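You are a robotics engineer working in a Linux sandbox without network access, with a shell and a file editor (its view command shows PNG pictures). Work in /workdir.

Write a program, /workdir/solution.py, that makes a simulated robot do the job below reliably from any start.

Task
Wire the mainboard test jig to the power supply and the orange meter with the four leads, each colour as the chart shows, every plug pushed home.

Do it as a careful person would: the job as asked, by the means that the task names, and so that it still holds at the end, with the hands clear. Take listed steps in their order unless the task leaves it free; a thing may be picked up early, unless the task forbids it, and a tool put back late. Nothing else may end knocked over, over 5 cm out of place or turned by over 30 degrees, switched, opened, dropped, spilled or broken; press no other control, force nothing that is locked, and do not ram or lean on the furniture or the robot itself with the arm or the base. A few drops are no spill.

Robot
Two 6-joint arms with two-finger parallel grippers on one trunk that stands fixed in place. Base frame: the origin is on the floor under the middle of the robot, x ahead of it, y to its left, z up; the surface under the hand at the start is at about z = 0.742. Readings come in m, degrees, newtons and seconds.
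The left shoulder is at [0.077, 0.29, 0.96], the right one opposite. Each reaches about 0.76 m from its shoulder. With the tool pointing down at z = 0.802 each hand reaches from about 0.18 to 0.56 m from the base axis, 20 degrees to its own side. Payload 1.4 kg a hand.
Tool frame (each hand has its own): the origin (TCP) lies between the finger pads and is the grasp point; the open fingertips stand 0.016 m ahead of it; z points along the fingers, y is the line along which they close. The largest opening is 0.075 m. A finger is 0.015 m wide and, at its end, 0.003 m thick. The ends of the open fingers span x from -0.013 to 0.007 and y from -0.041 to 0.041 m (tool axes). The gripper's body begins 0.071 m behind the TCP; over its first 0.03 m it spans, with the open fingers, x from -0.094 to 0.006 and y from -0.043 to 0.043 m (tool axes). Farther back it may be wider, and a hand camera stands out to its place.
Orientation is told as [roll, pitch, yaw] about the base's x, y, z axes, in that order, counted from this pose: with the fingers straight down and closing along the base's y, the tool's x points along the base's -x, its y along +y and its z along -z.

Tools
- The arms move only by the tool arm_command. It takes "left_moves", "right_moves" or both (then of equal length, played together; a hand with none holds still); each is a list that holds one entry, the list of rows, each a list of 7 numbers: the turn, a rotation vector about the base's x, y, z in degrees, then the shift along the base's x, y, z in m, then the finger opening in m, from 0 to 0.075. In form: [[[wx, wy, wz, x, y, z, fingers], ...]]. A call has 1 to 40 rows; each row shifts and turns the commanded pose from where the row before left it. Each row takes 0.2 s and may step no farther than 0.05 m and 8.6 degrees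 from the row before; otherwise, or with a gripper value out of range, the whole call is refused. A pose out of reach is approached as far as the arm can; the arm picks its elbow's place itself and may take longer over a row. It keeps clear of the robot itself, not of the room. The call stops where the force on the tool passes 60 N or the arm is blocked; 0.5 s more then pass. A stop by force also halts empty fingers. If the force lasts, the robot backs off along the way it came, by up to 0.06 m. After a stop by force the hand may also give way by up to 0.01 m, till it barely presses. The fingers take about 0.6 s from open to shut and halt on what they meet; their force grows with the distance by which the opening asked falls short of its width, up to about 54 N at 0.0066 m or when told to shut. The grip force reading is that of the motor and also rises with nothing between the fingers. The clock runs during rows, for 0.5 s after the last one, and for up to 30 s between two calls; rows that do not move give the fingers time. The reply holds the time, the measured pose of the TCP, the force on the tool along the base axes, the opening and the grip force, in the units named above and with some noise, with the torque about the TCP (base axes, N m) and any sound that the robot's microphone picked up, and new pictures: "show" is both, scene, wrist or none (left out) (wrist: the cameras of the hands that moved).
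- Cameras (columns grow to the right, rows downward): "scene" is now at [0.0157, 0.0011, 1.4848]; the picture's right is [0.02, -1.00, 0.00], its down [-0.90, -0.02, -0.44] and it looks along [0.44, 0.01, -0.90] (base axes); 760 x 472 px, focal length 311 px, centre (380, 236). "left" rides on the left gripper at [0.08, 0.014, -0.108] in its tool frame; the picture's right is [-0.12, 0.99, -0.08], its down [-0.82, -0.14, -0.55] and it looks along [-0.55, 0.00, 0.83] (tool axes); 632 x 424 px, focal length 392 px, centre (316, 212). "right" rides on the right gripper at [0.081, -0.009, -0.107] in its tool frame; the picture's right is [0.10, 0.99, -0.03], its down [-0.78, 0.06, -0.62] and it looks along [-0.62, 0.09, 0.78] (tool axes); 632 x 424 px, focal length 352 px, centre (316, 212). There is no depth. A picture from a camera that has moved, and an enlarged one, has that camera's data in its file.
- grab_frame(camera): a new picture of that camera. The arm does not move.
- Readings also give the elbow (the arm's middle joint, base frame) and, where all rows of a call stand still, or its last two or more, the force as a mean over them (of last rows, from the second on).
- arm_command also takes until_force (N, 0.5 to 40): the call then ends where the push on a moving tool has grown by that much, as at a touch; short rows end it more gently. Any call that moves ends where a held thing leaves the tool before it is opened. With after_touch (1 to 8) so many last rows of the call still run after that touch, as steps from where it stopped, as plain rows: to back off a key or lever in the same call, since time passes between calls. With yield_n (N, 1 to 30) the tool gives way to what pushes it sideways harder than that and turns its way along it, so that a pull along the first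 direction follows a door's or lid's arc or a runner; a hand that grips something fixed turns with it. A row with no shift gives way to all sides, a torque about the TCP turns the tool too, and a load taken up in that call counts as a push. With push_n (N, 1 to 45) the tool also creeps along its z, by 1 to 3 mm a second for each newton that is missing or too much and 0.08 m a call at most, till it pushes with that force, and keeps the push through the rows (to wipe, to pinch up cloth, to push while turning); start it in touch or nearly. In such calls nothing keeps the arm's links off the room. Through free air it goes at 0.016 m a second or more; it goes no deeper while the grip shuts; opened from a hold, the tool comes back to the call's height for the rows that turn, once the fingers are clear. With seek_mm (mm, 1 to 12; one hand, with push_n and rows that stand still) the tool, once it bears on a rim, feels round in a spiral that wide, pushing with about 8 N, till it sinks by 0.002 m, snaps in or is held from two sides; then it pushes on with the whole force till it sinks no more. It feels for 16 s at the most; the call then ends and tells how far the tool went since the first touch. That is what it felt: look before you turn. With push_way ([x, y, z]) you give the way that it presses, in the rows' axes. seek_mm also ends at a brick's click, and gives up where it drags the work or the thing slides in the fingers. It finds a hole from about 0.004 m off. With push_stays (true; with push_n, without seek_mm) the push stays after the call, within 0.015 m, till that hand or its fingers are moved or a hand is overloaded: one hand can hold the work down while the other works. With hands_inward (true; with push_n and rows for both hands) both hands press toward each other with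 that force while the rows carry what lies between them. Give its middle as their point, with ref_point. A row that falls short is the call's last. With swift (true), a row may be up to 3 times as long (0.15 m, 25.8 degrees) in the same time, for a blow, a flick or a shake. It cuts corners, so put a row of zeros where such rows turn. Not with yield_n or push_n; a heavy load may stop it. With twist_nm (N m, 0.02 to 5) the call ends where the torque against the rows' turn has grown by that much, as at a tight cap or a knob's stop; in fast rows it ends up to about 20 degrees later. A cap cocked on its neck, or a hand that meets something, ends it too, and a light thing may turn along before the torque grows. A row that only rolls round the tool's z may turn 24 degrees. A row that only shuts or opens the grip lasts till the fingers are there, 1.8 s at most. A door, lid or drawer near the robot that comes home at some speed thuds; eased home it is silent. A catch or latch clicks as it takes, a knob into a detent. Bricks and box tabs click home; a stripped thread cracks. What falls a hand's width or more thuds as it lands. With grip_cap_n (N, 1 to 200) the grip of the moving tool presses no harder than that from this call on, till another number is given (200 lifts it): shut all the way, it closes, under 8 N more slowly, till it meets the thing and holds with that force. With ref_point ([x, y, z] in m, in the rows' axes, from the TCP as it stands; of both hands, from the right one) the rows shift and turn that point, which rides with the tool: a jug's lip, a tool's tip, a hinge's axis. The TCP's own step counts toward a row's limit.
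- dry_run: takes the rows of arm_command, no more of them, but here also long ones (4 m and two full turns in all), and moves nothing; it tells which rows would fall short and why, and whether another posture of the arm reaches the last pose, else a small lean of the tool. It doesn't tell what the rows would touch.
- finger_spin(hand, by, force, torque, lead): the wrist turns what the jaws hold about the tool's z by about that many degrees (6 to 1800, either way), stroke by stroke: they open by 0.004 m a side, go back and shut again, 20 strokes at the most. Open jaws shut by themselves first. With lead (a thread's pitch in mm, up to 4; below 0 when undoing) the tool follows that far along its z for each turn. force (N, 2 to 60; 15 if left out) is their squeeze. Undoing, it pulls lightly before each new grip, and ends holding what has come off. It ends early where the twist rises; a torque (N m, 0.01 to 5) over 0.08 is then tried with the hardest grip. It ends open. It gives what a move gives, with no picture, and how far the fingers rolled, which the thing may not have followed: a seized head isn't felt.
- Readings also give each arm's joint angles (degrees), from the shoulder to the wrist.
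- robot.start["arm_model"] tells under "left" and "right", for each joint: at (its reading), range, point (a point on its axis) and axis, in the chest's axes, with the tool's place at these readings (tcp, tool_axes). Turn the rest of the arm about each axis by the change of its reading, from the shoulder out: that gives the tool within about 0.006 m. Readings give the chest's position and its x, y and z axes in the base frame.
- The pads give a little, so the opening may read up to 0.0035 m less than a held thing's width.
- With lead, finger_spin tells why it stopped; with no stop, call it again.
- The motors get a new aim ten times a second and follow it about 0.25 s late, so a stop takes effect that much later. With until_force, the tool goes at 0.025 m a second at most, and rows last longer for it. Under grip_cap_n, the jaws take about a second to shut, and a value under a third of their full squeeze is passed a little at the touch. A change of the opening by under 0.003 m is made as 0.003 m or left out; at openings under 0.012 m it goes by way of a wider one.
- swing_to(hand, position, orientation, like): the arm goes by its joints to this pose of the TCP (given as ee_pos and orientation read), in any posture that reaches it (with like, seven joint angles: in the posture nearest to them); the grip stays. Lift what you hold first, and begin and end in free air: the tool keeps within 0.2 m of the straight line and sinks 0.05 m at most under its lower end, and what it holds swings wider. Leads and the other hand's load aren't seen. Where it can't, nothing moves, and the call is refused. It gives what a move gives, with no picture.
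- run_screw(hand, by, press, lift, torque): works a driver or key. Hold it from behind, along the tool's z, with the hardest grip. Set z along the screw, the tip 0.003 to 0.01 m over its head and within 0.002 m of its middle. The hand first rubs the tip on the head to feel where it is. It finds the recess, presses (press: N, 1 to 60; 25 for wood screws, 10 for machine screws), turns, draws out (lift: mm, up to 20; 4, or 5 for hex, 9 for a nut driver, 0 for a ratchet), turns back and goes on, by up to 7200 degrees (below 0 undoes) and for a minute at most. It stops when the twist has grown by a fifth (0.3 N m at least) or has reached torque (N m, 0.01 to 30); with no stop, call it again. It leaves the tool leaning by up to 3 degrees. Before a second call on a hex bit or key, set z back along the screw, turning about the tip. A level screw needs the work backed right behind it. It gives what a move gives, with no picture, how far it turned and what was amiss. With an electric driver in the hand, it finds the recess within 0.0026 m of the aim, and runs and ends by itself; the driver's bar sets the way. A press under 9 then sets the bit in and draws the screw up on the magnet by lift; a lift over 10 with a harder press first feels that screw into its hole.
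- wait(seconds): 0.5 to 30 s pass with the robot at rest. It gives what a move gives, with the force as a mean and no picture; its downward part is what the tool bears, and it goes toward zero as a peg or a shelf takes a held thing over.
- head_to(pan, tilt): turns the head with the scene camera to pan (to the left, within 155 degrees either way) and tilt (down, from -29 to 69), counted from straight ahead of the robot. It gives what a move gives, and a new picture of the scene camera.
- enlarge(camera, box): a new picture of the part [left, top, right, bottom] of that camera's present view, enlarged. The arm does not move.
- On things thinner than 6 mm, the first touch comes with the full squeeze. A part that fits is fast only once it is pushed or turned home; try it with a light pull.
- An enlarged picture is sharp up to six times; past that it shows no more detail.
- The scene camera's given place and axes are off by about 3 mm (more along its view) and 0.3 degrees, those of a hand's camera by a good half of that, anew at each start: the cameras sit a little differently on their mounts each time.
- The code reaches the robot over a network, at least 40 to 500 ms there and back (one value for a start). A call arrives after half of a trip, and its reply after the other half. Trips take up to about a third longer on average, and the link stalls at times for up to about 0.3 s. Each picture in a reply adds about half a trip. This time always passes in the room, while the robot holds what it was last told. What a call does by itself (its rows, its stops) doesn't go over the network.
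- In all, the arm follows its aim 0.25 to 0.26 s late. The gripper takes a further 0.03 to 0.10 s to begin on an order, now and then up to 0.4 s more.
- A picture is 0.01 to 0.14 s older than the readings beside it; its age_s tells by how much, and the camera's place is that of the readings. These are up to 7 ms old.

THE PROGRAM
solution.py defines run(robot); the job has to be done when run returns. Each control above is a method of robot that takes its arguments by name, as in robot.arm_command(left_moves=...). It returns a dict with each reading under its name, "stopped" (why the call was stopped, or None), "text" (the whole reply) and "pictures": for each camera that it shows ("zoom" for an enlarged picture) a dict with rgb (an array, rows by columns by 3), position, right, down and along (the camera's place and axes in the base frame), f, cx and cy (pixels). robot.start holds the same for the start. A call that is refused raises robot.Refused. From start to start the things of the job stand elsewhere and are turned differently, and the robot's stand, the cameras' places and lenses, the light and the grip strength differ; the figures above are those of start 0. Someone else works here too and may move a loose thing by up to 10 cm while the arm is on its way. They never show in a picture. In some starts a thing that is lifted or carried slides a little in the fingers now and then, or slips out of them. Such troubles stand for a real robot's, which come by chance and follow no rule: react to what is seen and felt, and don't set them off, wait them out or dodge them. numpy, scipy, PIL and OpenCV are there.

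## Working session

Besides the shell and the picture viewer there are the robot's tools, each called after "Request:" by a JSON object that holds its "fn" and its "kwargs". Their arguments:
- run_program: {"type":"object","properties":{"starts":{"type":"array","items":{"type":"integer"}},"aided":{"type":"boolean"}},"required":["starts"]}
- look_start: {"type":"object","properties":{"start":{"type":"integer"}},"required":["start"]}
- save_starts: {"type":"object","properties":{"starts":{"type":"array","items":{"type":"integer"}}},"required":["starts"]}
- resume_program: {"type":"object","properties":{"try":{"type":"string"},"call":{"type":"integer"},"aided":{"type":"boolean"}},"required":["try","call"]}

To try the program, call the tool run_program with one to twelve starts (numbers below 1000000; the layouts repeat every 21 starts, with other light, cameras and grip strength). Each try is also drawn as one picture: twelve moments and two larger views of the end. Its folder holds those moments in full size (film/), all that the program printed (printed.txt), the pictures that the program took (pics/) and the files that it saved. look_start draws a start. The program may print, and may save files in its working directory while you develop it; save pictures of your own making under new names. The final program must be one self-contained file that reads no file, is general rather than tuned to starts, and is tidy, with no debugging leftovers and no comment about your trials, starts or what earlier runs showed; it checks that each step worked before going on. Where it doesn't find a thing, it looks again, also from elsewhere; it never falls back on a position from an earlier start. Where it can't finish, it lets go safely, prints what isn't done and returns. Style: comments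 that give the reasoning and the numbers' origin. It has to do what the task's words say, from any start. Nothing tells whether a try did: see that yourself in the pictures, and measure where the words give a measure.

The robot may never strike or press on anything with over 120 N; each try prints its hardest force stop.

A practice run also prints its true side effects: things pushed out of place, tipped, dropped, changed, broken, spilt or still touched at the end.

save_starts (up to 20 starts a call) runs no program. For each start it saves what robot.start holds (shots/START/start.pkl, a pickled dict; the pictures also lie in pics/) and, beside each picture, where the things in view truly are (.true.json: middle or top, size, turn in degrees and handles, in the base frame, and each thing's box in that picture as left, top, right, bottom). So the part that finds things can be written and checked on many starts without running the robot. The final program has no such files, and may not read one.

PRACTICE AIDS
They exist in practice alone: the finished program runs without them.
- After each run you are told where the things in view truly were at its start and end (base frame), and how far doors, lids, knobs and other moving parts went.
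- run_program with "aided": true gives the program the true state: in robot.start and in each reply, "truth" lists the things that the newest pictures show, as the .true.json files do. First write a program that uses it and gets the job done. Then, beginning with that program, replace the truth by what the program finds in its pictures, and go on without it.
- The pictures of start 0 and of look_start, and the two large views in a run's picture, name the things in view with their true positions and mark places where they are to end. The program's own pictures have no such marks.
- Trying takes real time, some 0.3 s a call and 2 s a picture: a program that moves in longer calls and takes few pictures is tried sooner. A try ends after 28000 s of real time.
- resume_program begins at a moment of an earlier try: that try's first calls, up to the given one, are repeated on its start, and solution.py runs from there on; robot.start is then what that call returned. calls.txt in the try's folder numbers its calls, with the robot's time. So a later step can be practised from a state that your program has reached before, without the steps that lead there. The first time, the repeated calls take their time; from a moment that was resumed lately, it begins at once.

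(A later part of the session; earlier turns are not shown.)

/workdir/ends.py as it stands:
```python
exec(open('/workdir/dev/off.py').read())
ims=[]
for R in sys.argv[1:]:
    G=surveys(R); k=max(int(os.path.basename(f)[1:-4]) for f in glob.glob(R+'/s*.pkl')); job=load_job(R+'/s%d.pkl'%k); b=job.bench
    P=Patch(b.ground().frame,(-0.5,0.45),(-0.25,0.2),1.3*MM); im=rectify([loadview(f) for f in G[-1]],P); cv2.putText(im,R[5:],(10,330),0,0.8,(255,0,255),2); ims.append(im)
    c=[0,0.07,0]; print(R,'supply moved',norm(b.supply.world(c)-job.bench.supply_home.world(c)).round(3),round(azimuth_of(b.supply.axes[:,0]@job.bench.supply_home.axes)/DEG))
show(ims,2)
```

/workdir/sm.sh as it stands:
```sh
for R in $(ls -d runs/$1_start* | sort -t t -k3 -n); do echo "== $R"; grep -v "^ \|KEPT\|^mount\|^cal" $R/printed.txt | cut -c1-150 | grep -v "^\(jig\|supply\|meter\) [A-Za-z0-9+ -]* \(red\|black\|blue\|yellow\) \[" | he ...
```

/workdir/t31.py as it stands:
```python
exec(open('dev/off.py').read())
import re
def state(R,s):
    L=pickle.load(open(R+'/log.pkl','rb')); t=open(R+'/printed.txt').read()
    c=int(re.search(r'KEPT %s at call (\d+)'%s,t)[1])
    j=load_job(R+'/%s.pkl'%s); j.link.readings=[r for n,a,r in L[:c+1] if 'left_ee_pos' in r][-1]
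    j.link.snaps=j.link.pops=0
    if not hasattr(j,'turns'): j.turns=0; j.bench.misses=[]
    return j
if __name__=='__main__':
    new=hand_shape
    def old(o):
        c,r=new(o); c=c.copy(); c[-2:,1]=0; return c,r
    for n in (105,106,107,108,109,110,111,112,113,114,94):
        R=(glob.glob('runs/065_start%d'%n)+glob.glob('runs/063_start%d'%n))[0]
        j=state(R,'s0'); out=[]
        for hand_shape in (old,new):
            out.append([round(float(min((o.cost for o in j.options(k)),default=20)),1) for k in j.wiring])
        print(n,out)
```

Request:
{"fn": "run_program", "kwargs": {"starts": [36,55,41,42,43,44,45,46,47,48,49,51]}}

```text
start 36: the program ran to its end; ended at 2218 s after 1590 calls; force stops 0; side effects: rig yellow lead a on the floor; picture: runs/075_start36/film.png
truly, at the start (base frame, m): red patch lead middle [0.439, 0.239, 0.744]; red banana plug middle [0.383, 0.47, 0.747], turned 15.0 degrees; red banana plug middle [0.494, 0.008, 0.747], turned 14.0 degrees; yellow patch lead middle [0.377, 0.186, 0.744]; yellow banana plug middle [0.325, 0.406, 0.747], turned 32.0 degrees; yellow banana plug middle [0.466, -0.011, 0.747], turned 55.0 degrees; black patch lead middle [0.401, 0.3, 0.744]; black banana plug middle [0.319, 0.503, 0.747], turned 45.0 degrees; black banana plug middle [0.438, 0.069, 0.747], turned 11.0 degrees; blue patch lead middle [0.371, 0.061, 0.745]; blue banana plug middle [0.323, 0.267, 0.747], turned 48.0 degrees; blue banana plug middle [0.394, -0.153, 0.747], turned 46.0 degrees; small power supply middle [0.509, 0.527, 0.805], turned -96.0 degrees
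truly, at the end (base frame, m): red patch lead middle [0.443, 0.37, 0.777]; red banana plug middle [0.52, 0.347, 0.778], turned 101.0 degrees; red banana plug middle [0.431, 0.499, 0.774], turned 82.0 degrees; black patch lead middle [0.425, 0.42, 0.779]; black banana plug middle [0.533, 0.29, 0.778], turned 150.0 degrees; black banana plug middle [0.439, 0.57, 0.775], turned -96.0 degrees; blue patch lead middle [0.396, 0.127, 0.761]; blue banana plug middle [0.299, 0.09, 0.599], turned -160.0 degrees; blue banana plug middle [0.553, 0.204, 0.778], turned -36.0 degrees

start 55: the program ran to its end; ended at 1465 s after 716 calls; force stops 0; side effects: none; picture: runs/075_start55/film.png
truly, at the start (base frame, m): red patch lead middle [0.451, -0.094, 0.739]; red banana plug middle [0.504, 0.126, 0.741], turned -4.0 degrees; red banana plug middle [0.471, -0.31, 0.741], turned -5.0 degrees; yellow patch lead middle [0.413, -0.254, 0.738]; yellow banana plug middle [0.469, -0.036, 0.741], turned -10.0 degrees; yellow banana plug middle [0.421, -0.479, 0.741], turned -8.0 degrees; black patch lead middle [0.359, -0.016, 0.738]; black banana plug middle [0.357, 0.183, 0.741], turned 49.0 degrees; black banana plug middle [0.284, -0.23, 0.741], turned -3.0 degrees; blue patch lead middle [0.343, -0.205, 0.738]; blue banana plug middle [0.417, 0.009, 0.741], turned -31.0 degrees; blue banana plug middle [0.388, -0.421, 0.741], turned 44.0 degrees; orange meter middle [0.525, -0.385, 0.753], turned -97.0 degrees; small power supply middle [0.622, 0.256, 0.798], turned -75.0 degrees
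truly, at the end (base frame, m): red patch lead middle [0.48, 0.053, 0.766]; red banana plug middle [0.53, 0.008, 0.772], turned 62.0 degrees; red banana plug middle [0.561, 0.204, 0.768], turned 105.0 degrees; yellow patch lead middle [0.45, -0.279, 0.79]; yellow banana plug middle [0.469, -0.403, 0.775], turned -10.0 degrees; yellow banana plug middle [0.505, -0.191, 0.771], turned -132.0 degrees; black patch lead middle [0.486, 0.079, 0.772]; black banana plug middle [0.523, -0.049, 0.772], turned 58.0 degrees; black banana plug middle [0.544, 0.27, 0.768], turned 106.0 degrees; blue patch lead middle [0.458, -0.239, 0.781]; blue banana plug middle [0.473, -0.378, 0.775], turned -92.0 degrees; blue banana plug middle [0.512, -0.134, 0.771], turned -146.0 degrees; door lever middle [0.216, 0.598, 1.016], turned to -0.0 degrees (shut 0.0, open 40.0)
truly, parts that move: door lever turns from 0 (shut) to 40 (open) degrees: -0 at the start, -0 to -0 on the way, -0 at the end

start 41: the program ran to its end; ended at 1599 s after 836 calls; force stops 0; side effects: none; picture: runs/075_start41/film.png
truly, at the start (base frame, m): red patch lead middle [0.371, 0.009, 0.739]; red banana plug middle [0.287, 0.216, 0.741], turned 12.0 degrees; red banana plug middle [0.387, -0.212, 0.741], turned -24.0 degrees; yellow patch lead middle [0.405, -0.025, 0.737]; yellow banana plug middle [0.392, 0.185, 0.741], turned 25.0 degrees; yellow banana plug middle [0.35, -0.239, 0.741], turned 3.0 degrees; black patch lead middle [0.379, 0.141, 0.738]; black banana plug middle [0.35, 0.347, 0.741], turned 46.0 degrees; black banana plug middle [0.34, -0.09, 0.741], turned -12.0 degrees; blue patch lead middle [0.25, 0.019, 0.735]; blue banana plug middle [0.268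, 0.226, 0.741], turned -46.0 degrees; blue banana plug middle [0.312, -0.201, 0.741], turned -4.0 degrees; small power supply middle [0.533, 0.364, 0.799], turned -131.0 degrees; orange meter middle [0.531, -0.257, 0.753], turned -90.0 degrees
truly, at the end (base frame, m): red patch lead middle [0.449, 0.266, 0.768]; red banana plug middle [0.487, 0.136, 0.771], turned 72.0 degrees; red banana plug middle [0.453, 0.387, 0.768], turned 37.0 degrees; yellow patch lead middle [0.472, -0.17, 0.791]; yellow banana plug middle [0.486, -0.071, 0.771], turned 50.0 degrees; yellow banana plug middle [0.477, -0.284, 0.775], turned 98.0 degrees; black patch lead middle [0.464, 0.27, 0.777]; black banana plug middle [0.487, 0.077, 0.771], turned 68.0 degrees; black banana plug middle [0.501, 0.44, 0.768], turned -131.0 degrees; blue patch lead middle [0.454, -0.106, 0.783]; blue banana plug middle [0.477, -0.258, 0.777], turned 90.0 degrees; blue banana plug middle [0.486, -0.012, 0.771], turned -50.0 degrees

start 42: the program ran to its end; ended at 2550 s after 1631 calls; force stops 2, the hardest at 70 N; side effects: none; picture: runs/075_start42/film.png
truly, at the start (base frame, m): red patch lead middle [0.354, 0.103, 0.746]; red banana plug middle [0.37, 0.329, 0.748], turned -29.0 degrees; red banana plug middle [0.407, -0.124, 0.748], turned 11.0 degrees; yellow patch lead middle [0.354, -0.132, 0.746]; yellow banana plug middle [0.399, 0.092, 0.748], turned -15.0 degrees; yellow banana plug middle [0.392, -0.352, 0.748], turned -2.0 degrees; black patch lead middle [0.28, 0.001, 0.746]; black banana plug middle [0.246, 0.223, 0.748], turned 18.0 degrees; black banana plug middle [0.23, -0.222, 0.748], turned -9.0 degrees; blue patch lead middle [0.266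, -0.128, 0.745]; blue banana plug middle [0.234, 0.091, 0.748], turned 33.0 degrees; blue banana plug middle [0.316, -0.336, 0.748], turned 34.0 degrees; small power supply middle [0.447, 0.247, 0.806], turned -87.0 degrees; orange meter middle [0.504, -0.289, 0.76], turned -86.0 degrees
truly, at the end (base frame, m): red patch lead middle [0.393, 0.129, 0.783]; red banana plug middle [0.435, 0.1, 0.779], turned 68.0 degrees; red banana plug middle [0.375, 0.205, 0.775], turned 93.0 degrees; yellow patch lead middle [0.454, -0.216, 0.805]; yellow banana plug middle [0.452, -0.318, 0.782], turned 105.0 degrees; yellow banana plug middle [0.448, -0.104, 0.779], turned -121.0 degrees; black patch lead middle [0.381, 0.142, 0.768]; black banana plug middle [0.439, 0.042, 0.779], turned 59.0 degrees; black banana plug middle [0.37, 0.274, 0.775], turned 94.0 degrees; blue patch lead middle [0.436, -0.139, 0.793]; blue banana plug middle [0.45, -0.292, 0.783], turned 94.0 degrees; blue banana plug middle [0.444, -0.046, 0.779], turned -65.0 degrees

start 43: the program ran to its end; ended at 1429 s after 744 calls; force stops 0; side effects: none; picture: runs/075_start43/film.png
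truly, at the start (base frame, m): red patch lead middle [0.391, 0.232, 0.745]; red banana plug middle [0.344, 0.441, 0.748], turned 44.0 degrees; red banana plug middle [0.425, 0.009, 0.748], turned 23.0 degrees; yellow patch lead middle [0.36, 0.014, 0.745]; yellow banana plug middle [0.28, 0.216, 0.748], turned 37.0 degrees; yellow banana plug middle [0.345, -0.213, 0.748], turned -26.0 degrees; black patch lead middle [0.262, 0.137, 0.747]; black banana plug middle [0.28, 0.351, 0.749], turned 21.0 degrees; black banana plug middle [0.326, -0.071, 0.748], turned 33.0 degrees; blue patch lead middle [0.355, 0.082, 0.746]; blue banana plug middle [0.281, 0.301, 0.748], turned 19.0 degrees; blue banana plug middle [0.475, -0.118, 0.748], turned 31.0 degrees; small power supply middle [0.508, 0.439, 0.804], turned -102.0 degrees; orange meter middle [0.566, -0.149, 0.76], turned -82.0 degrees
truly, at the end (base frame, m): red patch lead middle [0.373, 0.334, 0.771]; red banana plug middle [0.431, 0.42, 0.775], turned -101.0 degrees; red banana plug middle [0.468, 0.23, 0.778], turned -33.0 degrees; yellow patch lead middle [0.468, -0.036, 0.791]; yellow banana plug middle [0.518, -0.181, 0.781], turned 126.0 degrees; yellow banana plug middle [0.496, 0.035, 0.778], turned -57.0 degrees; black patch lead middle [0.411, 0.314, 0.782]; black banana plug middle [0.476, 0.174, 0.778], turned 78.0 degrees; black banana plug middle [0.446, 0.486, 0.775], turned 83.0 degrees; blue patch lead middle [0.522, -0.038, 0.816]; blue banana plug middle [0.488, 0.091, 0.778], turned 70.0 degrees; blue banana plug middle [0.515, -0.156, 0.783], turned -156.0 degrees

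start 44: the program ran to its end; ended at 1247 s after 735 calls; force stops 0; side effects: none; picture: runs/075_start44/film.png
truly, at the start (base frame, m): red patch lead middle [0.396, 0.169, 0.735]; red banana plug middle [0.358, 0.404, 0.738], turned 9.0 degrees; red banana plug middle [0.434, -0.065, 0.738], turned 9.0 degrees; yellow patch lead middle [0.334, 0.107, 0.737]; yellow banana plug middle [0.281, 0.309, 0.738], turned 26.0 degrees; yellow banana plug middle [0.374, -0.095, 0.738], turned 43.0 degrees; black patch lead middle [0.36, 0.316, 0.736]; black banana plug middle [0.367, 0.541, 0.738], turned -12.0 degrees; black banana plug middle [0.378, 0.09, 0.738], turned -6.0 degrees; blue patch lead middle [0.334, 0.022, 0.735]; blue banana plug middle [0.249, 0.219, 0.738], turned 15.0 degrees; blue banana plug middle [0.343, -0.19, 0.738], turned 7.0 degrees; small power supply middle [0.512, 0.42, 0.796], turned -103.0 degrees; orange meter middle [0.587, -0.147, 0.751], turned -83.0 degrees
truly, at the end (base frame, m): red patch lead middle [0.376, 0.321, 0.773]; red banana plug middle [0.432, 0.403, 0.766], turned -104.0 degrees; red banana plug middle [0.491, 0.236, 0.769], turned -42.0 degrees; yellow patch lead middle [0.505, -0.05, 0.772]; yellow banana plug middle [0.537, -0.181, 0.773], turned 114.0 degrees; yellow banana plug middle [0.518, 0.032, 0.77], turned -58.0 degrees; black patch lead middle [0.428, 0.336, 0.793]; black banana plug middle [0.449, 0.471, 0.765], turned -115.0 degrees; black banana plug middle [0.498, 0.178, 0.769], turned -101.0 degrees; blue patch lead middle [0.501, -0.01, 0.783]; blue banana plug middle [0.533, -0.155, 0.774], turned 53.0 degrees; blue banana plug middle [0.51, 0.09, 0.769],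 turned -53.0 degrees

start 45: the program ran to its end; ended at 1275 s after 711 calls; force stops 0; side effects: none; picture: runs/075_start45/film.png
truly, at the start (base frame, m): red patch lead middle [0.358, -0.002, 0.744]; red banana plug middle [0.311, 0.223, 0.745], turned -9.0 degrees; red banana plug middle [0.418, -0.227, 0.745], turned 9.0 degrees; yellow patch lead middle [0.369, -0.036, 0.744]; yellow banana plug middle [0.421, 0.181, 0.745], turned -39.0 degrees; yellow banana plug middle [0.335, -0.264, 0.745], turned -14.0 degrees; black patch lead middle [0.364, 0.175, 0.742]; black banana plug middle [0.392, 0.41, 0.745], turned -7.0 degrees; black banana plug middle [0.336, -0.059, 0.745], turned -7.0 degrees; blue patch lead middle [0.368, -0.174, 0.744]; blue banana plug middle [0.349, 0.059, 0.749], turned 12.0 degrees; blue banana plug middle [0.366, -0.41, 0.745], turned 0.0 degrees; orange meter middle [0.532, -0.305, 0.757], turned -92.0 degrees; small power supply middle [0.543, 0.281, 0.8], turned -132.0 degrees
truly, at the end (base frame, m): red patch lead middle [0.418, 0.218, 0.777]; red banana plug middle [0.467, 0.305, 0.771], turned -133.0 degrees; red banana plug middle [0.501, 0.086, 0.774], turned -52.0 degrees; yellow patch lead middle [0.488, -0.19, 0.794]; yellow banana plug middle [0.478, -0.328, 0.778], turned 18.0 degrees; yellow banana plug middle [0.494, -0.112, 0.775], turned -76.0 degrees; black patch lead middle [0.458, 0.202, 0.784]; black banana plug middle [0.499, 0.029, 0.775], turned 135.0 degrees; black banana plug middle [0.512, 0.355, 0.771], turned 50.0 degrees; blue patch lead middle [0.497, -0.165, 0.801]; blue banana plug middle [0.479, -0.303, 0.778], turned 2.0 degrees; blue banana plug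 middle [0.496, -0.056, 0.775], turned -71.0 degrees; door lever middle [0.132, 0.645, 1.02], turned to -0.0 degrees (shut 0.0, open 40.0)
truly, parts that move: door lever turns from 0 (shut) to 40 (open) degrees: -0 at the start, -0 to -0 on the way, -0 at the end

start 46: the program ran to its end; ended at 1392 s after 776 calls; force stops 0; side effects: none; picture: runs/075_start46/film.png
truly, at the start (base frame, m): red patch lead middle [0.396, -0.115, 0.75]; red banana plug middle [0.44, 0.107, 0.752], turned -5.0 degrees; red banana plug middle [0.358, -0.299, 0.752], turned 61.0 degrees; yellow patch lead middle [0.372, -0.179, 0.75]; yellow banana plug middle [0.396, 0.02, 0.753], turned 12.0 degrees; yellow banana plug middle [0.352, -0.387, 0.752], turned 38.0 degrees; black patch lead middle [0.36, 0.046, 0.749]; black banana plug middle [0.398, 0.271, 0.752], turned -4.0 degrees; black banana plug middle [0.276, -0.167, 0.752], turned -10.0 degrees; blue patch lead middle [0.315, -0.201, 0.75]; blue banana plug middle [0.368, 0.029, 0.754], turned -12.0 degrees; blue banana plug middle [0.29, -0.433, 0.752], turned 6.0 degrees; orange meter middle [0.474, -0.433, 0.764], turned -100.0 degrees; small power supply middle [0.564, 0.124, 0.808], turned -73.0 degrees; door middle [-0.076, 0.611, 1.006], turned to 0.0 degrees (shut 0.0, open 100.0)
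truly, at the end (base frame, m): red patch lead middle [0.422, -0.032, 0.773]; red banana plug middle [0.497, -0.042, 0.781], turned 60.0 degrees; red banana plug middle [0.503, 0.065, 0.779], turned 108.0 degrees; yellow patch lead middle [0.423, -0.336, 0.808]; yellow banana plug middle [0.418, -0.449, 0.787], turned -17.0 degrees; yellow banana plug middle [0.463, -0.237, 0.782], turned -136.0 degrees; black patch lead middle [0.418, -0.03, 0.773]; black banana plug middle [0.487, -0.098, 0.782], turned 55.0 degrees; black banana plug middle [0.481, 0.129, 0.778], turned 109.0 degrees; blue patch lead middle [0.425, -0.267, 0.792]; blue banana plug middle [0.422, -0.424, 0.785], turned 78.0 degrees; blue banana plug middle [0.473, -0.182, 0.782], turned -78.0 degrees; door lever middle [0.208, 0.562, 1.027], turned to -0.0 degrees (shut 0.0, open 40.0)
truly, parts that move: door turns from 0 (shut) to 100 (open) degrees: 0 at the start, 0 to 0 on the way, 0 at the end; door lever turns from 0 (shut) to 40 (open) degrees: -0 at the start, -0 to -0 on the way, -0 at the end

start 47: the program ran to its end; ended at 1270 s after 741 calls; force stops 0; side effects: none; picture: runs/075_start47/film.png
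truly, at the start (base frame, m): red patch lead middle [0.396, 0.058, 0.75]; red banana plug middle [0.407, 0.291, 0.751], turned 3.0 degrees; red banana plug middle [0.399, -0.17, 0.755], turned 15.0 degrees; yellow patch lead middle [0.399, -0.018, 0.75]; yellow banana plug middle [0.391, 0.208, 0.751], turned 17.0 degrees; yellow banana plug middle [0.404, -0.25, 0.751], turned 2.0 degrees; black patch lead middle [0.387, 0.133, 0.749]; black banana plug middle [0.34, 0.364, 0.751], turned 10.0 degrees; black banana plug middle [0.435, -0.097, 0.751], turned 12.0 degrees; blue patch lead middle [0.401, -0.094, 0.75]; blue banana plug middle [0.372, 0.136, 0.751], turned 0.0 degrees; blue banana plug middle [0.441, -0.323, 0.751], turned 1.0 degrees; small power supply middle [0.536, 0.316, 0.806], turned -73.0 degrees; orange meter middle [0.537, -0.217, 0.763], turned -92.0 degrees
truly, at the end (base frame, m): red patch lead middle [0.424, 0.254, 0.775]; red banana plug middle [0.507, 0.171, 0.781], turned -137.0 degrees; red banana plug middle [0.478, 0.263, 0.777], turned 107.0 degrees; yellow patch lead middle [0.461, -0.094, 0.794]; yellow banana plug middle [0.485, -0.241, 0.785], turned 116.0 degrees; yellow banana plug middle [0.501, -0.024, 0.784], turned -6.0 degrees; black patch lead middle [0.427, 0.169, 0.773]; black banana plug middle [0.505, 0.116, 0.781], turned 70.0 degrees; black banana plug middle [0.459, 0.328, 0.777], turned 107.0 degrees; blue patch lead middle [0.56, -0.088, 0.813]; blue banana plug middle [0.486, -0.216, 0.784], turned 19.0 degrees; blue banana plug middle [0.502, 0.032, 0.78], turned 56.0 degrees

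start 48: the program ran to its end; ended at 1183 s after 705 calls; force stops 0; side effects: none; picture: runs/075_start48/film.png
truly, at the start (base frame, m): red patch lead middle [0.385, 0.296, 0.734]; red banana plug middle [0.329, 0.527, 0.737], turned 15.0 degrees; red banana plug middle [0.453, 0.068, 0.737], turned 15.0 degrees; yellow patch lead middle [0.43, 0.033, 0.734]; yellow banana plug middle [0.314, 0.215, 0.737], turned 36.0 degrees; yellow banana plug middle [0.477, -0.169, 0.737], turned -12.0 degrees; black patch lead middle [0.309, 0.158, 0.735]; black banana plug middle [0.333, 0.375, 0.737], turned 21.0 degrees; black banana plug middle [0.337, -0.057, 0.737], turned 31.0 degrees; blue patch lead middle [0.359, 0.007, 0.735]; blue banana plug middle [0.26, 0.21, 0.737], turned -6.0 degrees; blue banana plug middle [0.518, -0.168, 0.738], turned 37.0 degrees; small power supply middle [0.502, 0.457, 0.796], turned -105.0 degrees
truly, at the end (base frame, m): red patch lead middle [0.36, 0.351, 0.777]; red banana plug middle [0.419, 0.442, 0.765], turned 75.0 degrees; red banana plug middle [0.477, 0.279, 0.768], turned -29.0 degrees; yellow patch lead middle [0.566, -0.013, 0.785]; yellow banana plug middle [0.522, 0.075, 0.768], turned 63.0 degrees; yellow banana plug middle [0.559, -0.135, 0.772], turned 25.0 degrees; black patch lead middle [0.429, 0.371, 0.768]; black banana plug middle [0.439, 0.511, 0.765], turned -105.0 degrees; black banana plug middle [0.49, 0.22, 0.768], turned -30.0 degrees; blue patch lead middle [0.505, 0.043, 0.782]; blue banana plug middle [0.553, -0.109, 0.773], turned 115.0 degrees; blue banana plug middle [0.509, 0.133, 0.769], turned -54.0 degrees

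start 49: the program ran to its end; ended at 2118 s after 1150 calls; force stops 0; side effects: none; picture: runs/075_start49/film.png
truly, at the start (base frame, m): red patch lead middle [0.459, -0.018, 0.747]; red banana plug middle [0.48, 0.219, 0.749], turned -5.0 degrees; red banana plug middle [0.442, -0.255, 0.749], turned -4.0 degrees; yellow patch lead middle [0.438, -0.152, 0.749]; yellow banana plug middle [0.499, 0.065, 0.75], turned -37.0 degrees; yellow banana plug middle [0.434, -0.383, 0.749], turned 5.0 degrees; black patch lead middle [0.323, 0.025, 0.746]; black banana plug middle [0.416, 0.215, 0.749], turned -62.0 degrees; black banana plug middle [0.362, -0.198, 0.749], turned 15.0 degrees; blue patch lead middle [0.296, -0.243, 0.746]; blue banana plug middle [0.409, -0.045, 0.749], turned -61.0 degrees; blue banana plug middle [0.247, -0.465, 0.749], turned 9.0 degrees; small power supply middle [0.628, 0.147, 0.808], turned -76.0 degrees; orange meter middle [0.548, -0.388, 0.762], turned -98.0 degrees
truly, at the end (base frame, m): red patch lead middle [0.488, -0.007, 0.778]; red banana plug middle [0.558, 0.009, 0.78], turned 67.0 degrees; red banana plug middle [0.564, 0.094, 0.777], turned 104.0 degrees; yellow patch lead middle [0.5, -0.264, 0.789]; yellow banana plug middle [0.49, -0.407, 0.785], turned -81.0 degrees; yellow banana plug middle [0.528, -0.199, 0.784], turned -85.0 degrees; black patch lead middle [0.485, 0.008, 0.774]; black banana plug middle [0.549, -0.05, 0.78], turned 62.0 degrees; black banana plug middle [0.546, 0.163, 0.777], turned 100.0 degrees; blue patch lead middle [0.553, -0.28, 0.8]; blue banana plug middle [0.537, -0.139, 0.781], turned 37.0 degrees; blue banana plug middle [0.494, -0.381, 0.786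], turned -103.0 degrees; door lever middle [0.254, 0.599, 1.024], turned to -0.0 degrees (shut 0.0, open 40.0)
truly, parts that move: door lever turns from 0 (shut) to 40 (open) degrees: -0 at the start, -0 to -0 on the way, -0 at the end

start 51: the program ran to its end; ended at 1617 s after 888 calls; force stops 0; side effects: none; picture: runs/075_start51/film.png
truly, at the start (base frame, m): red patch lead middle [0.445, 0.023, 0.742]; red banana plug middle [0.469, 0.253, 0.745], turned -15.0 degrees; red banana plug middle [0.386, -0.177, 0.745], turned -73.0 degrees; yellow patch lead middle [0.38, -0.215, 0.742]; yellow banana plug middle [0.401, 0.019, 0.745], turned -5.0 degrees; yellow banana plug middle [0.36, -0.45, 0.745], turned -5.0 degrees; black patch lead middle [0.326, 0.059, 0.743]; black banana plug middle [0.396, 0.271, 0.745], turned -30.0 degrees; black banana plug middle [0.339, -0.169, 0.745], turned 0.0 degrees; blue patch lead middle [0.291, -0.139, 0.742]; blue banana plug middle [0.35, 0.073, 0.745], turned 8.0 degrees; blue banana plug middle [0.259, -0.361, 0.745], turned -16.0 degrees; orange meter middle [0.461, -0.387, 0.757], turned -104.0 degrees; small power supply middle [0.592, 0.193, 0.8], turned -97.0 degrees
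truly, at the end (base frame, m): red patch lead middle [0.491, 0.056, 0.772]; red banana plug middle [0.515, -0.001, 0.776], turned 64.0 degrees; red banana plug middle [0.521, 0.177, 0.771], turned -103.0 degrees; yellow patch lead middle [0.374, -0.285, 0.847]; yellow banana plug middle [0.467, -0.189, 0.775], turned 28.0 degrees; yellow banana plug middle [0.405, -0.399, 0.779], turned -99.0 degrees; black patch lead middle [0.472, 0.079, 0.768]; black banana plug middle [0.502, -0.055, 0.774], turned 62.0 degrees; black banana plug middle [0.536, 0.242, 0.771], turned 75.0 degrees; blue patch lead middle [0.503, -0.282, 0.84]; blue banana plug middle [0.481, -0.136, 0.774], turned 29.0 degrees; blue banana plug middle [0.412, -0.375, 0.778], turned -97.0 degrees; door lever middle [0.277, 0.626, 1.02], turned to -0.0 degrees (shut 0.0, open 40.0)
truly, parts that move: door lever turns from 0 (shut) to 40 (open) degrees: -0 at the start, -0 to -0 on the way, -0 at the end
```

```bash
cd /workdir; bash sm.sh 075; python3 t27.py 071 075; python3 t49.py 075
```

```text
== runs/075_start36
Looking again: the yellow lead was not found.
Looking again: the yellow lead was not found.
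Looking again: the yellow lead was not found.
Looking again: the yellow lead was not found.
jig TEST: no way was found to get at the yellow plug.
Looking again: the yellow lead was not found.
Looking again: the yellow lead was not found.
jig TEST: no way was found to get at the yellow plug.
Looking again: the yellow lead was not found.
Looking again: the yellow lead was not found.
jig TEST: no way was found to get at the yellow plug.
Looking again: the yellow lead was not found.
Looking again: the yellow lead was not found.
jig TEST: no way was found to get at the yellow plug.
Looking again: the yellow lead was not found.
Looking again: the yellow lead was not found.
jig TEST: no way was found to get at the yellow plug.
Looking again: the yellow lead was not found.
Looking again: the yellow lead was not found.
Looking again: the yellow lead was not found.
Looking again: the yellow lead was not found.
Looking again: the yellow lead was not found.
Looking again: the yellow lead was not found.
Looking again: the yellow lead was not found.
Looking again: the yellow lead was not found.
Looking again: the yellow lead was not found.
Looking again: the yellow lead was not found.
Looking again: the yellow lead was not found.
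Looking again: the yellow lead was not found.
Looking again: the yellow lead was not found.
== runs/075_start41
All eight plugs are home.
== runs/075_start42
Easing off: stopped in row 5 (left hand): the arm was blocked; the commanded pose is now the measured one.
jig 19 V: the plug fell out of the socket.
supply +: stopped in row 2 (left hand): the arm was blocked (hand on something outside); the commanded pose is now the measured one.
Easing off: stopped in row 6 (right hand): the force on the tool passed its limit at 70 N (the readings are from after the stop); the commanded pose i
Easing off: stopped in row 6 (right hand): the force on the tool passed its limit at 61 N (the readings are from after the stop); the commanded pose i
supply +: the fingers stayed 0.0 mm apart and did not get the red lead.
supply +: the pin did not find the hole.
All eight plugs are home.
== runs/075_start43
All eight plugs are home.
== runs/075_start44
All eight plugs are home.
== runs/075_start45
All eight plugs are home.
== runs/075_start46
All eight plugs are home.
== runs/075_start47
All eight plugs are home.
== runs/075_start48
All eight plugs are home.
== runs/075_start49
meter COM: the pin did not meet the panel where it should, so the plug or the panel has shifted.
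meter COM: the pin did not meet the panel where it should, so the plug or the panel has shifted.
All eight plugs are home.
== runs/075_start51
supply -: the pin did not meet the panel where it should, so the plug or the panel has shifted.
All eight plugs are home.
== runs/075_start55
All eight plugs are home.
runs/075_start36 supply moved 0.002 0
runs/075_start41 supply moved 0.0 0
runs/075_start42 supply moved 0.002 1
runs/075_start43 supply moved 0.0 0
runs/075_start44 supply moved 0.0 0
runs/075_start45 supply moved 0.0 0
runs/075_start46 supply moved 0.006 2
runs/075_start47 supply moved 0.0 0
runs/075_start48 supply moved 0.0 0
runs/075_start49 supply moved 0.0 0
runs/075_start51 supply moved 0.004 -5
runs/075_start55 supply moved 0.0 0
071 jig 48 ok 48 lands [ 0 48] presses [21.7 26.  30.3 33. ] steps [ 4.  7.  9. 10.] ax [ 6.7 15.  20.  25. ] lat [ 4.  7. 10. 14.] dz [0.  0.4 2.  4.9]
     []
071 supply 29 ok 24 lands [ 0 25  3  1] presses [17.4 26.  40.6 65. ] steps [ 3.3  6.   8.7 10. ] ax [ 2.3  7.5 12.4 19. ] lat [ 4.   7.  12.1 22. ] dz [0.  0.  0.3 1. ]
     []
071 meter 31 ok 23 lands [ 0 23  7  0  1] presses [ 11.  34.  74. 127.] steps [ 3.   7.   9.8 12. ] ax [ 4.6 14.  20.  23. ] lat [ 4.  6. 10. 18.] dz [0.  0.3 2.8 3.7]
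     [('36', 's17', 4)]
075 jig 48 ok 47 lands [ 0 46  1  1] presses [21.7 26.  31.3 74. ] steps [ 4.6  7.  10.  11. ] ax [ 8.6 16.  23.  31. ] lat [ 3.   6.   9.4 20. ] dz [0.  0.6 2.9 4.8]
     []
075 supply 26 ok 24 lands [ 0 20  4  0  0  1  0  1] presses [ 22.   25.5  50.5 340. ] steps [3.3 5.5 9.  9. ] ax [ 0.9  9.  19.1 24. ] lat [ 3.   6.5 15.4 24. ] dz [0.  0.  0.2 1.5]
     [('42', 's24', 7), ('51', 's5', 5)]
075 meter 24 ok 22 lands [ 0 21  1  1  0  0  0  1] presses [ 30.3  34.   41.4 182. ] steps [ 5.1  8.   9.  10. ] ax [10.1 14.  18.  21. ] lat [ 4.1  6.   9.  12. ] dz [0.6 2.1 5.  7. ]
     [('49', 's11', 7)]
runs/075_start36 
runs/075_start41 V COM 
runs/075_start42 COM V 
runs/075_start43 COM V 
runs/075_start44 V COM 
       s0 jig TEST c114 d[ 28. 361. 463.] F[ -2. -13.  -6.]
runs/075_start45 COM V 
runs/075_start46 COM V 
runs/075_start47 COM V 
runs/075_start48 COM V 
runs/075_start49 V COM 
runs/075_start51 COM V 
runs/075_start55 COM V 
```

```bash
cd /workdir && cp -r src old/src_075 && ls && wc -l src/*.py && ls runs | tail -15 && cat runs/075_start36/printed.txt | cut -c1-220 | head -150
```

```text
acc.py
cal_all.py
cal_lin.py
cal_new.py
cal_play.py
cal_pnp.py
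cal_sel.py
cal_sel2.py
cal_sel3.py
cal_sel4.py
cal_sel5.py
cal_sel6.py
cal_sel7.py
cal_sel8.py
cal_sel9.py
cal_val.py
calls.py
dev
e1.py
e2.py
e67.py
e68.py
e69.py
e70.py
e71.py
e72.py
e73.py
e74.py
e75.py
e76.py
ed.py
ends.py
final.py
fr.py
hang.py
ins.py
last.sh
mk.sh
mkfinal.sh
mont.py
near.py
old
p.sh
pics
pr.sh
recal.py
recal2.py
recal3.py
recal4.py
rows.py
runs
seg.sh
shots
sm.sh
solution.py
src
start0
surv.py
sw.py
t1.py
t10.py
t11.py
t12.py
t13.py
t14.py
t15.py
t16.py
t17.py
t18.py
t19.py
t2.py
t20.py
t21.py
t22.py
t23.py
t24.py
t25.py
t26.py
t27.py
t28.py
t29.py
t3.py
t30.py
t31.py
t32.py
t4.py
t40.py
t41.py
t42.py
t43.py
t44.py
t45.py
t46.py
t47.py
t48.py
t49.py
t5.py
t50.py
t51.py
t6.py
t7.py
t8.py
t9.py
tcol.py
tr.sh
view
   178 src/a_geom.py
   105 src/b_kin.py
   142 src/c_arm.py
   168 src/d_see.py
   317 src/e_bench.py
   143 src/f_plan.py
   136 src/g_calib.py
    58 src/h_hold.py
   428 src/i_skill.py
   343 src/j_job.py
  2018 total
072_start34
073_start36
074_start36
075_start36
075_start41
075_start42
075_start43
075_start44
075_start45
075_start46
075_start47
075_start48
075_start49
075_start51
075_start55
mount [-3.2446 -1.8175  3.0832]
mount [-2.0266  0.8285  6.4229]
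cal 0.4527569142543628 -0.0020397719428907513
KEPT s0 at call 98 t 0 cpu 24
   task jig 19 V [ 0.21 -0.1 ] 283 crowd 0 0.0
   task jig 19 V [-0.24 -0.11] 103 crowd 100 3.0
   task jig GND [ 0.14 -0.14] 281 crowd 0 1.0
   task jig GND [-0.29 -0.16] 134 crowd 0 1.0
   task jig REF [-0.06 -0.21] 137 crowd 0 0.7
   task jig REF [ 0.35 -0.24] 317 crowd 0 0.0
   task jig TEST [-0.2  -0.18] 121 crowd 12 3.8
   task jig TEST [ 0.23 -0.14] 327 crowd 0 4.3
jig REF blue [ 0.35 -0.24] ('left', 0.8, array([-0.64,  0.  ,  0.77]))
  touch -4 [ 2.8 -3.  -0.4] [-3.3, 3.6, 3.1]
  grip 0.0108 [ 2.6 -2.9  0.4] [2.0, -2.0, -0.1]
  dangle [-0.06 -0.14  0.53] [ 0. -0.  0.] [-0.02 -0.   -0.04] [ -5. -24.  80.  30.  -2.  -1.] 0.08
  dangle [ 0.32 -0.15  0.51] [0. 0. 0.] [-0.02  0.01 -0.03] [-41.  31.  24.  34.   5. -10.] 0.01
  dangle [ 0.29 -0.14  0.36] [-0.  0.  0.] [-0.03  0.02 -0.02] [-43.  27.  48.  35.  -6.  -1.] -0.36
  dangle [ 0.11 -0.12  0.21] [0. 0. 0.] [-0.04  0.01 -0.02] [-32.  11. 101.   9. -24.  -5.] -0.47
  ring blue 0.92 [-0.  -0.3  0. ] [ 0.  -0.3 -0.1]
    press [ -4   0 -10] 0 0 [ -3.8  -0.5 -10. ] [-1.  3.  1.]
    press [ -2   0 -10] 0 0 [-2.1  0.2 -9.6] [-1.  3. -0.]
    press [  0   0 -10] 0 0 [-0.9  0.  -9.3] [-1.  1. -1.]
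    press [  2   0 -10] 0 0 [ 1.   0.1 -9.4] [-1.  0. -0.]
    press [  4   0 -10] 0 0 [ 3.  -0.1 -9.3] [-2. -0. -0.]
    press [  6   0 -10] 0 0 [ 3.6 -0.2 -9.1] [-3.  2. -1.]
    press [  8   0 -10] 0 0 [ 3.8 -0.3 -7.6] [-5.  0. -2.]
    press [  3.8   0.  -10. ] 2.5 0 [ 3.8 -0.3 -8.1] [-3.  2.  0.]
    press [  3.8   0.  -10. ] 2.5 0 [ 3.8 -0.3 -8.1] [-3.  2.  1.]
    press [ 3.8  0.  -8.6] 2.5 0 [ 3.9 -0.3 -7.8] [-3.  3. -1.]
    press [ 3.8  0.  -7.2] 2.5 0 [ 3.9 -0.2 -7.6] [-5.  3. -2.]
    press [ 3.8  0.  -5.8] 2.5 0 [ 3.9 -0.2 -7.3] [-4. -1. -3.]
    press [ 3.8  0.  -4.4] 2.5 0 [ 3.7 -0.  -6.2] [-5. -0. -3.]
    press [ 3.8  0.1 -3. ] 2.5 0 [ 4.  -0.2 -4.6] [-5.  3. -3.]
    press [ 3.8  0.2 -1.6] 2.5 0 [ 4.  -0.1 -3.3] [-5. -0. -3.]
    press [ 3.8  0.2 -0.2] 2.5 0 [ 6.   0.6 -1.5] [-1.  0.  0.]
    press [ 3.8 -0.1  1.2] 2.5 0 [ 7.7  0.8 -0.4] [-3. -1. -1.]
    press [ 3.8 -0.3  2.6] 2.5 0 [7.9 0.9 0.2] [-3.  1. -1.]
    press [ 3.8 -0.5  4. ] 2.5 0 [7.7 1.2 0.3] [-2.  4. -3.]
    press [ 3.8 -0.5  5.4] 2.5 0 [7.9 1.3 0.7] [-3.  0. -4.]
    press [7.9 1.3 0.7] 4 0 [12.4  1.  -0.2] [-2. -5. -1.]
    rolls -8.0 6.0
    press [12.4  1.  -0.2] 5 0 [14.9  1.2 -0.6] [-5. -5. -2.]
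    press [14.9  1.  -0.2] 5.6 0 [16.2  1.2 -0.5] [-8. -3. -2.]
    press [16.2  1.  -0.2] 6.3 0 [17.2  1.5 -0.2] [-8. -4. -3.]
    press [17.2  1.  -0.2] 7.4 0 [18.5  1.7 -0.2] [-10.  -4.  -4.]
    press [18.5  1.  -0.2] 8.5 0 [20.  2. -0.] [-12.  -3.  -4.]
  [156] heard snap stopped None
    press [20.   1.  -0.2] 9.5 0 [21.7  1.6 -0.3] [-12.  -2.  -3.]
    press [19.6  1.6  2.2] 1.5 0 [19.   1.   1.2] [-3.  1. -4.]
KEPT s1 at call 168 t 0 cpu 45
   task jig 19 V [ 0.21 -0.1 ] 284 crowd 0 4.0
   task jig 19 V [-0.24 -0.11] 103 crowd 104 5.6
   task jig GND [-0.29 -0.16] 134 crowd 0 1.0
   task jig GND [ 0.14 -0.14] 281 crowd 120 4.0
   task jig TEST [-0.2  -0.18] 120 crowd 28 2.1
   task jig TEST [ 0.23 -0.14] 324 crowd 124 7.8
jig GND black [-0.29 -0.16] None
  stage left 2.82 0 [-0.292 -0.158 -0.306 -0.134] 134 74
  touch -4 [ 0.4 -1.6 -1.4] [-1.1, 1.0, 5.2]
  grip 0.0108 [ 1.2 -0.9 -1.4] [0.0, -1.4, 3.7]
  touch 2 [-0.8  0.2  2. ] [-2.0, -2.8, 0.7]
KEPT s2 at call 206 t 0 cpu 60
   task jig 19 V [ 0.21 -0.1 ] 284 crowd 0 3.4
   task jig 19 V [-0.24 -0.11] 104 crowd 8 2.9
   task jig GND [-0.31 -0.13] 79 crowd 0 1.5
   task jig GND [ 0.14 -0.14] 286 crowd 68 3.8
   task jig TEST [-0.2  -0.17] 119 crowd 160 7.8
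   task jig TEST [ 0.23 -0.13] 320 crowd 128 7.8
jig GND black [-0.31 -0.13] ('left', 0.2, array([-0.64,  0.  ,  0.77]))
  touch -4 [ 0.1  1.6 -1.9] [-2.2, -3.2, 8.8]
  grip 0.0108 [ 0.3  2.  -1.4] [1.2, -2.0, 1.7]
  dangle [ 0.14 -0.14  0.53] [-0. -0. -0.] [-0.03 -0.02 -0.03] [-37.  -1.  60.  32. -39. -28.] -0.02
  dangle [-0.32 -0.18  0.51] [ 0. -0. -0.] [ 0.   -0.03 -0.03] [ 32. -26.  83.  33. -36. -23.] -0.02
  dangle [-0.29 -0.17  0.36] [-0. -0.  0.] [-0.01 -0.04 -0.02] [ 26. -21.  97.  42. -38. -21.] -0.37
  dangle [-0.11 -0.13  0.21] [-0.  0. -0.] [-0.03 -0.03 -0.01] [ -8.  -1. 109.  32. -48. -27.] -0.5
  ring plain 0.92 [ 0.3 -1.6  0. ] [ 0.3 -1.5 -0.3]
    press [ -4   0 -10] 0 0 [ -3.    0.  -10.3] [ 1. -1. -0.]
    press [ -2   0 -10] 0 0 [-1.7  0.6 -9.8] [-0. -1.  0.]
    press [  0   0 -10] 0 0 [ -1.    0.1 -10.2] [-2.  2. -0.]
    press [  2   0 -10] 0 0 [ 0.7 -0.1 -9.8] [-3. -0. -1.]
    press [  4   0 -10] 0 0 [ 0.7  0.1 -9. ] [-4.  0. -1.]
    press [  0.7   0.  -10. ] 2.5 0 [ 0.8  0.1 -9.3] [-3. -3. -1.]
    press [  0.7   0.  -10. ] 2.5 0 [ 0.8  0.1 -9.3] [-4. -3. -2.]
    press [ 0.7  0.  -8.6] 2.5 0 [ 0.6  0.1 -9. ] [-3. -0. -2.]
    press [ 0.7 -0.  -7.2] 2.5 0 [ 0.6  0.  -8.1] [-4.  2. -3.]
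    press [ 0.7 -0.  -5.8] 2.5 0 [ 0.6  0.2 -7.3] [-4.  2. -2.]
    press [ 0.7 -0.1 -4.4] 2.5 0 [ 0.9 -0.2 -5.8] [-5.  2. -2.]
    press [ 0.7  0.  -3. ] 2.5 0 [ 1.   0.1 -4.9] [-4.  2. -3.]
    press [ 0.7 -0.  -1.6] 2.5 0 [ 0.6  0.1 -3.5] [-4. -1. -3.]
    press [ 0.7 -0.1 -0.2] 2.5 0 [ 0.6  0.2 -2.3] [-4. -0. -2.]
    press [ 0.7 -0.1  1.2] 2.5 0 [ 1.9  0.6 -0.2] [-3.  3. -0.]
    press [ 0.7 -0.4  2.6] 2.5 0 [3.3 1.3 0.1] [-1.  2.  0.]
    press [ 0.7 -0.5  4. ] 2.5 0 [3.6 1.4 0.5] [-2.  3. -1.]
    press [ 0.7 -0.6  5.4] 2.5 0 [4.5 1.7 1.2] [-4.  4. -3.]
    press [4.5 1.7 1.2] 4 0 [8.4 1.5 0.4] [-3. -4. -1.]
    rolls -8.0 6.0
    press [8.4 1.5 0.4] 5 0 [11.3  1.6  0.1] [-6. -4. -2.]
    press [11.3  1.5  0.4] 5.3 0 [12.4  1.8 -0.2] [-5. -4. -1.]
    press [12.4  1.5  0.4] 6.2 0 [13.4  2.   0.1] [-6. -3. -1.]
    press [13.4  1.5  0.4] 7.2 0 [14.5  2.1  0. ] [-10.  -1.  -2.]
    press [14.5  1.5  0.4] 8.4 0 [15.4  2.4  0.3] [-12.  -2.  -4.]
    press [15.4  1.5  0.4] 9.9 0 [16.6  2.5  0.1] [-12.  -2.  -2.]
  [263] heard snap stopped None
    press [16.6  1.5  0.4] 11.6 0 [19.   3.2 -0. ] [-11.  -3.  -2.]
    press [16.4  3.2  3.1] 1.5 0 [15.7  1.7  2.2] [-3. -3. -4.]
KEPT s3 at call 275 t 0 cpu 78
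   task jig 19 V [ 0.21 -0.1 ] 283 crowd 0 3.4
   task jig 19 V [-0.24 -0.11] 104 crowd 12 4.0
   task jig TEST [-0.2  -0.17] 118 crowd 56 3.1
   task jig TEST [ 0.23 -0.13] 319 crowd 112 7.8
jig 19 V red [-0.24 -0.11] ('left', 0.0, array([0.87, 0.  , 0.48]))
  touch -4 [-0.8  1.5 -2.2] [-2.0, -1.0, 4.9]
  grip 0.0108 [-1.   1.8 -2. ] [1.4, 0.2, 2.7]
  dangle [-0.09 -0.11  0.71] [-0. -0. -0.] [ 0.   -0.05  0.01] [ -8.  -0.  29.  58. -21.  76.] 0.06
  dangle [-0.38 -0.16  0.51] [-0. -0.  0.] [ 0.03 -0.03 -0.02] [ 38. -11.  66.  64. -25. 106.] -0.45
  dangle [-0.35 -0.16  0.36] [-0.  0. -0.] [ 0.03 -0.04 -0.02] [ 31.   0.  74.  80. -34.  96.] -0.75
  dangle [-0.17 -0.12  0.21] [ 0. -0. -0.] [ 0.01 -0.04 -0.02] [ -0.   7. 100.  64. -34.  87.] -0.81
  ring red 0.88 [-1.3  0.7  0. ] [-0.4  0.7 -0.5]
    press [ -4   0 -10] 0 0 [ -3.4  -0.2 -10.8] [-2.  1. -1.]
    press [ -2   0 -10] 0 0 [ -1.2   0.3 -10.7] [-1.  1. -2.]
    press [  0   0 -10] 0 0 [ -0.5  -0.  -10.3] [-2. -1. -2.]
    press [  2   0 -10] 0 0 [-0.1  0.5 -8.1] [-2. -1. -2.]
    press [  4   0 -10] 0 0 [ 0.1 -0.3 -7. ] [-4. -0. -2.]
    press [  0.1   0.  -10. ] 2.5 0 [-0.1 -0.2 -8.8] [ 0. -0.  2.]
    press [  0.1   0.  -10. ] 2.5 0 [-0.1 -0.2 -8.8] [ 1. -1.  2.]
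    press [ 0.1  0.  -8.6] 2.5 0 [ 0.4 -0.3 -8.9] [-3.  1. -2.]
    press [ 0.1  0.  -7.2] 2.5 0 [ 0.9  0.1 -7.7] [-6.  0. -4.]
    press [ 0.1 -0.  -5.8] 2.5 0 [ 0.6  0.4 -6.4] [-5.  0. -4.]
    press [ 0.1 -0.2 -4.4] 2.5 0 [ 0.4  0.2 -4.4] [-3. -0. -2.]
    press [ 0.1 -0.3 -3. ] 2.5 0 [ 0.7  0.  -3.3] [-4.  0. -2.]
    press [ 0.1 -0.3 -1.6] 2.5 0 [ 1.5  0.3 -2.5] [-3.  0. -2.]
    press [ 0.1 -0.3 -0.2] 2.5 0 [ 2.7 -0.9 -1.8] [-2.  1. -2.]
    press [ 0.1 -0.2  1.2] 2.5 0 [ 3.3  0.1 -1.3] [ 0. -0. -1.]
    press [ 0.1 -0.2  2.6] 2.5 0 [ 5.2  0.5 -1.2] [-4.  1. -5.]
    press [ 5.2  0.5 -1.2] 4 0 [ 7.4  0.3 -1.8] [ 0. -1.  4.]
    rolls -8.0 6.0
    press [ 7.4  0.3 -1.8] 5 0 [ 9.7  0.2 -2.1] [-2. -1.  4.]
    press [ 9.7  0.3 -1.8] 6.2 0 [12.3  0.3 -2. ] [-5. -1.  0.]
    press [12.3  0.3 -1.8] 6.4 0 [14.4  0.2 -2.4] [-6. -0.  2.]
  [327] heard snap stopped None
    press [14.4  0.3 -1.8] 6.7 0 [16.5  0.6 -2.2] [-3. -1.  7.]
    press [13.6  0.6 -0.7] 1.5 0 [14.7 -0.1 -0.6] [-2.  1. -5.]
KEPT s4 at call 339 t 0 cpu 91
   task jig TEST [-0.2  -0.18] 118 crowd 40 2.5
   task jig TEST [ 0.23 -0.13] 319 crowd 120 7.8
jig TEST yellow [-0.2  -0.18] None
  stage left 3.94 0 [-0.198 -0.175 -0.159 -0.213] 118 138
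  touch -4 [-1.3  0.7 -0.3] [0.0, -1.3, 13.8]
  grip 0.0115 [-1.   0.9  0.2] [-0.5, -2.1, 7.1]
```

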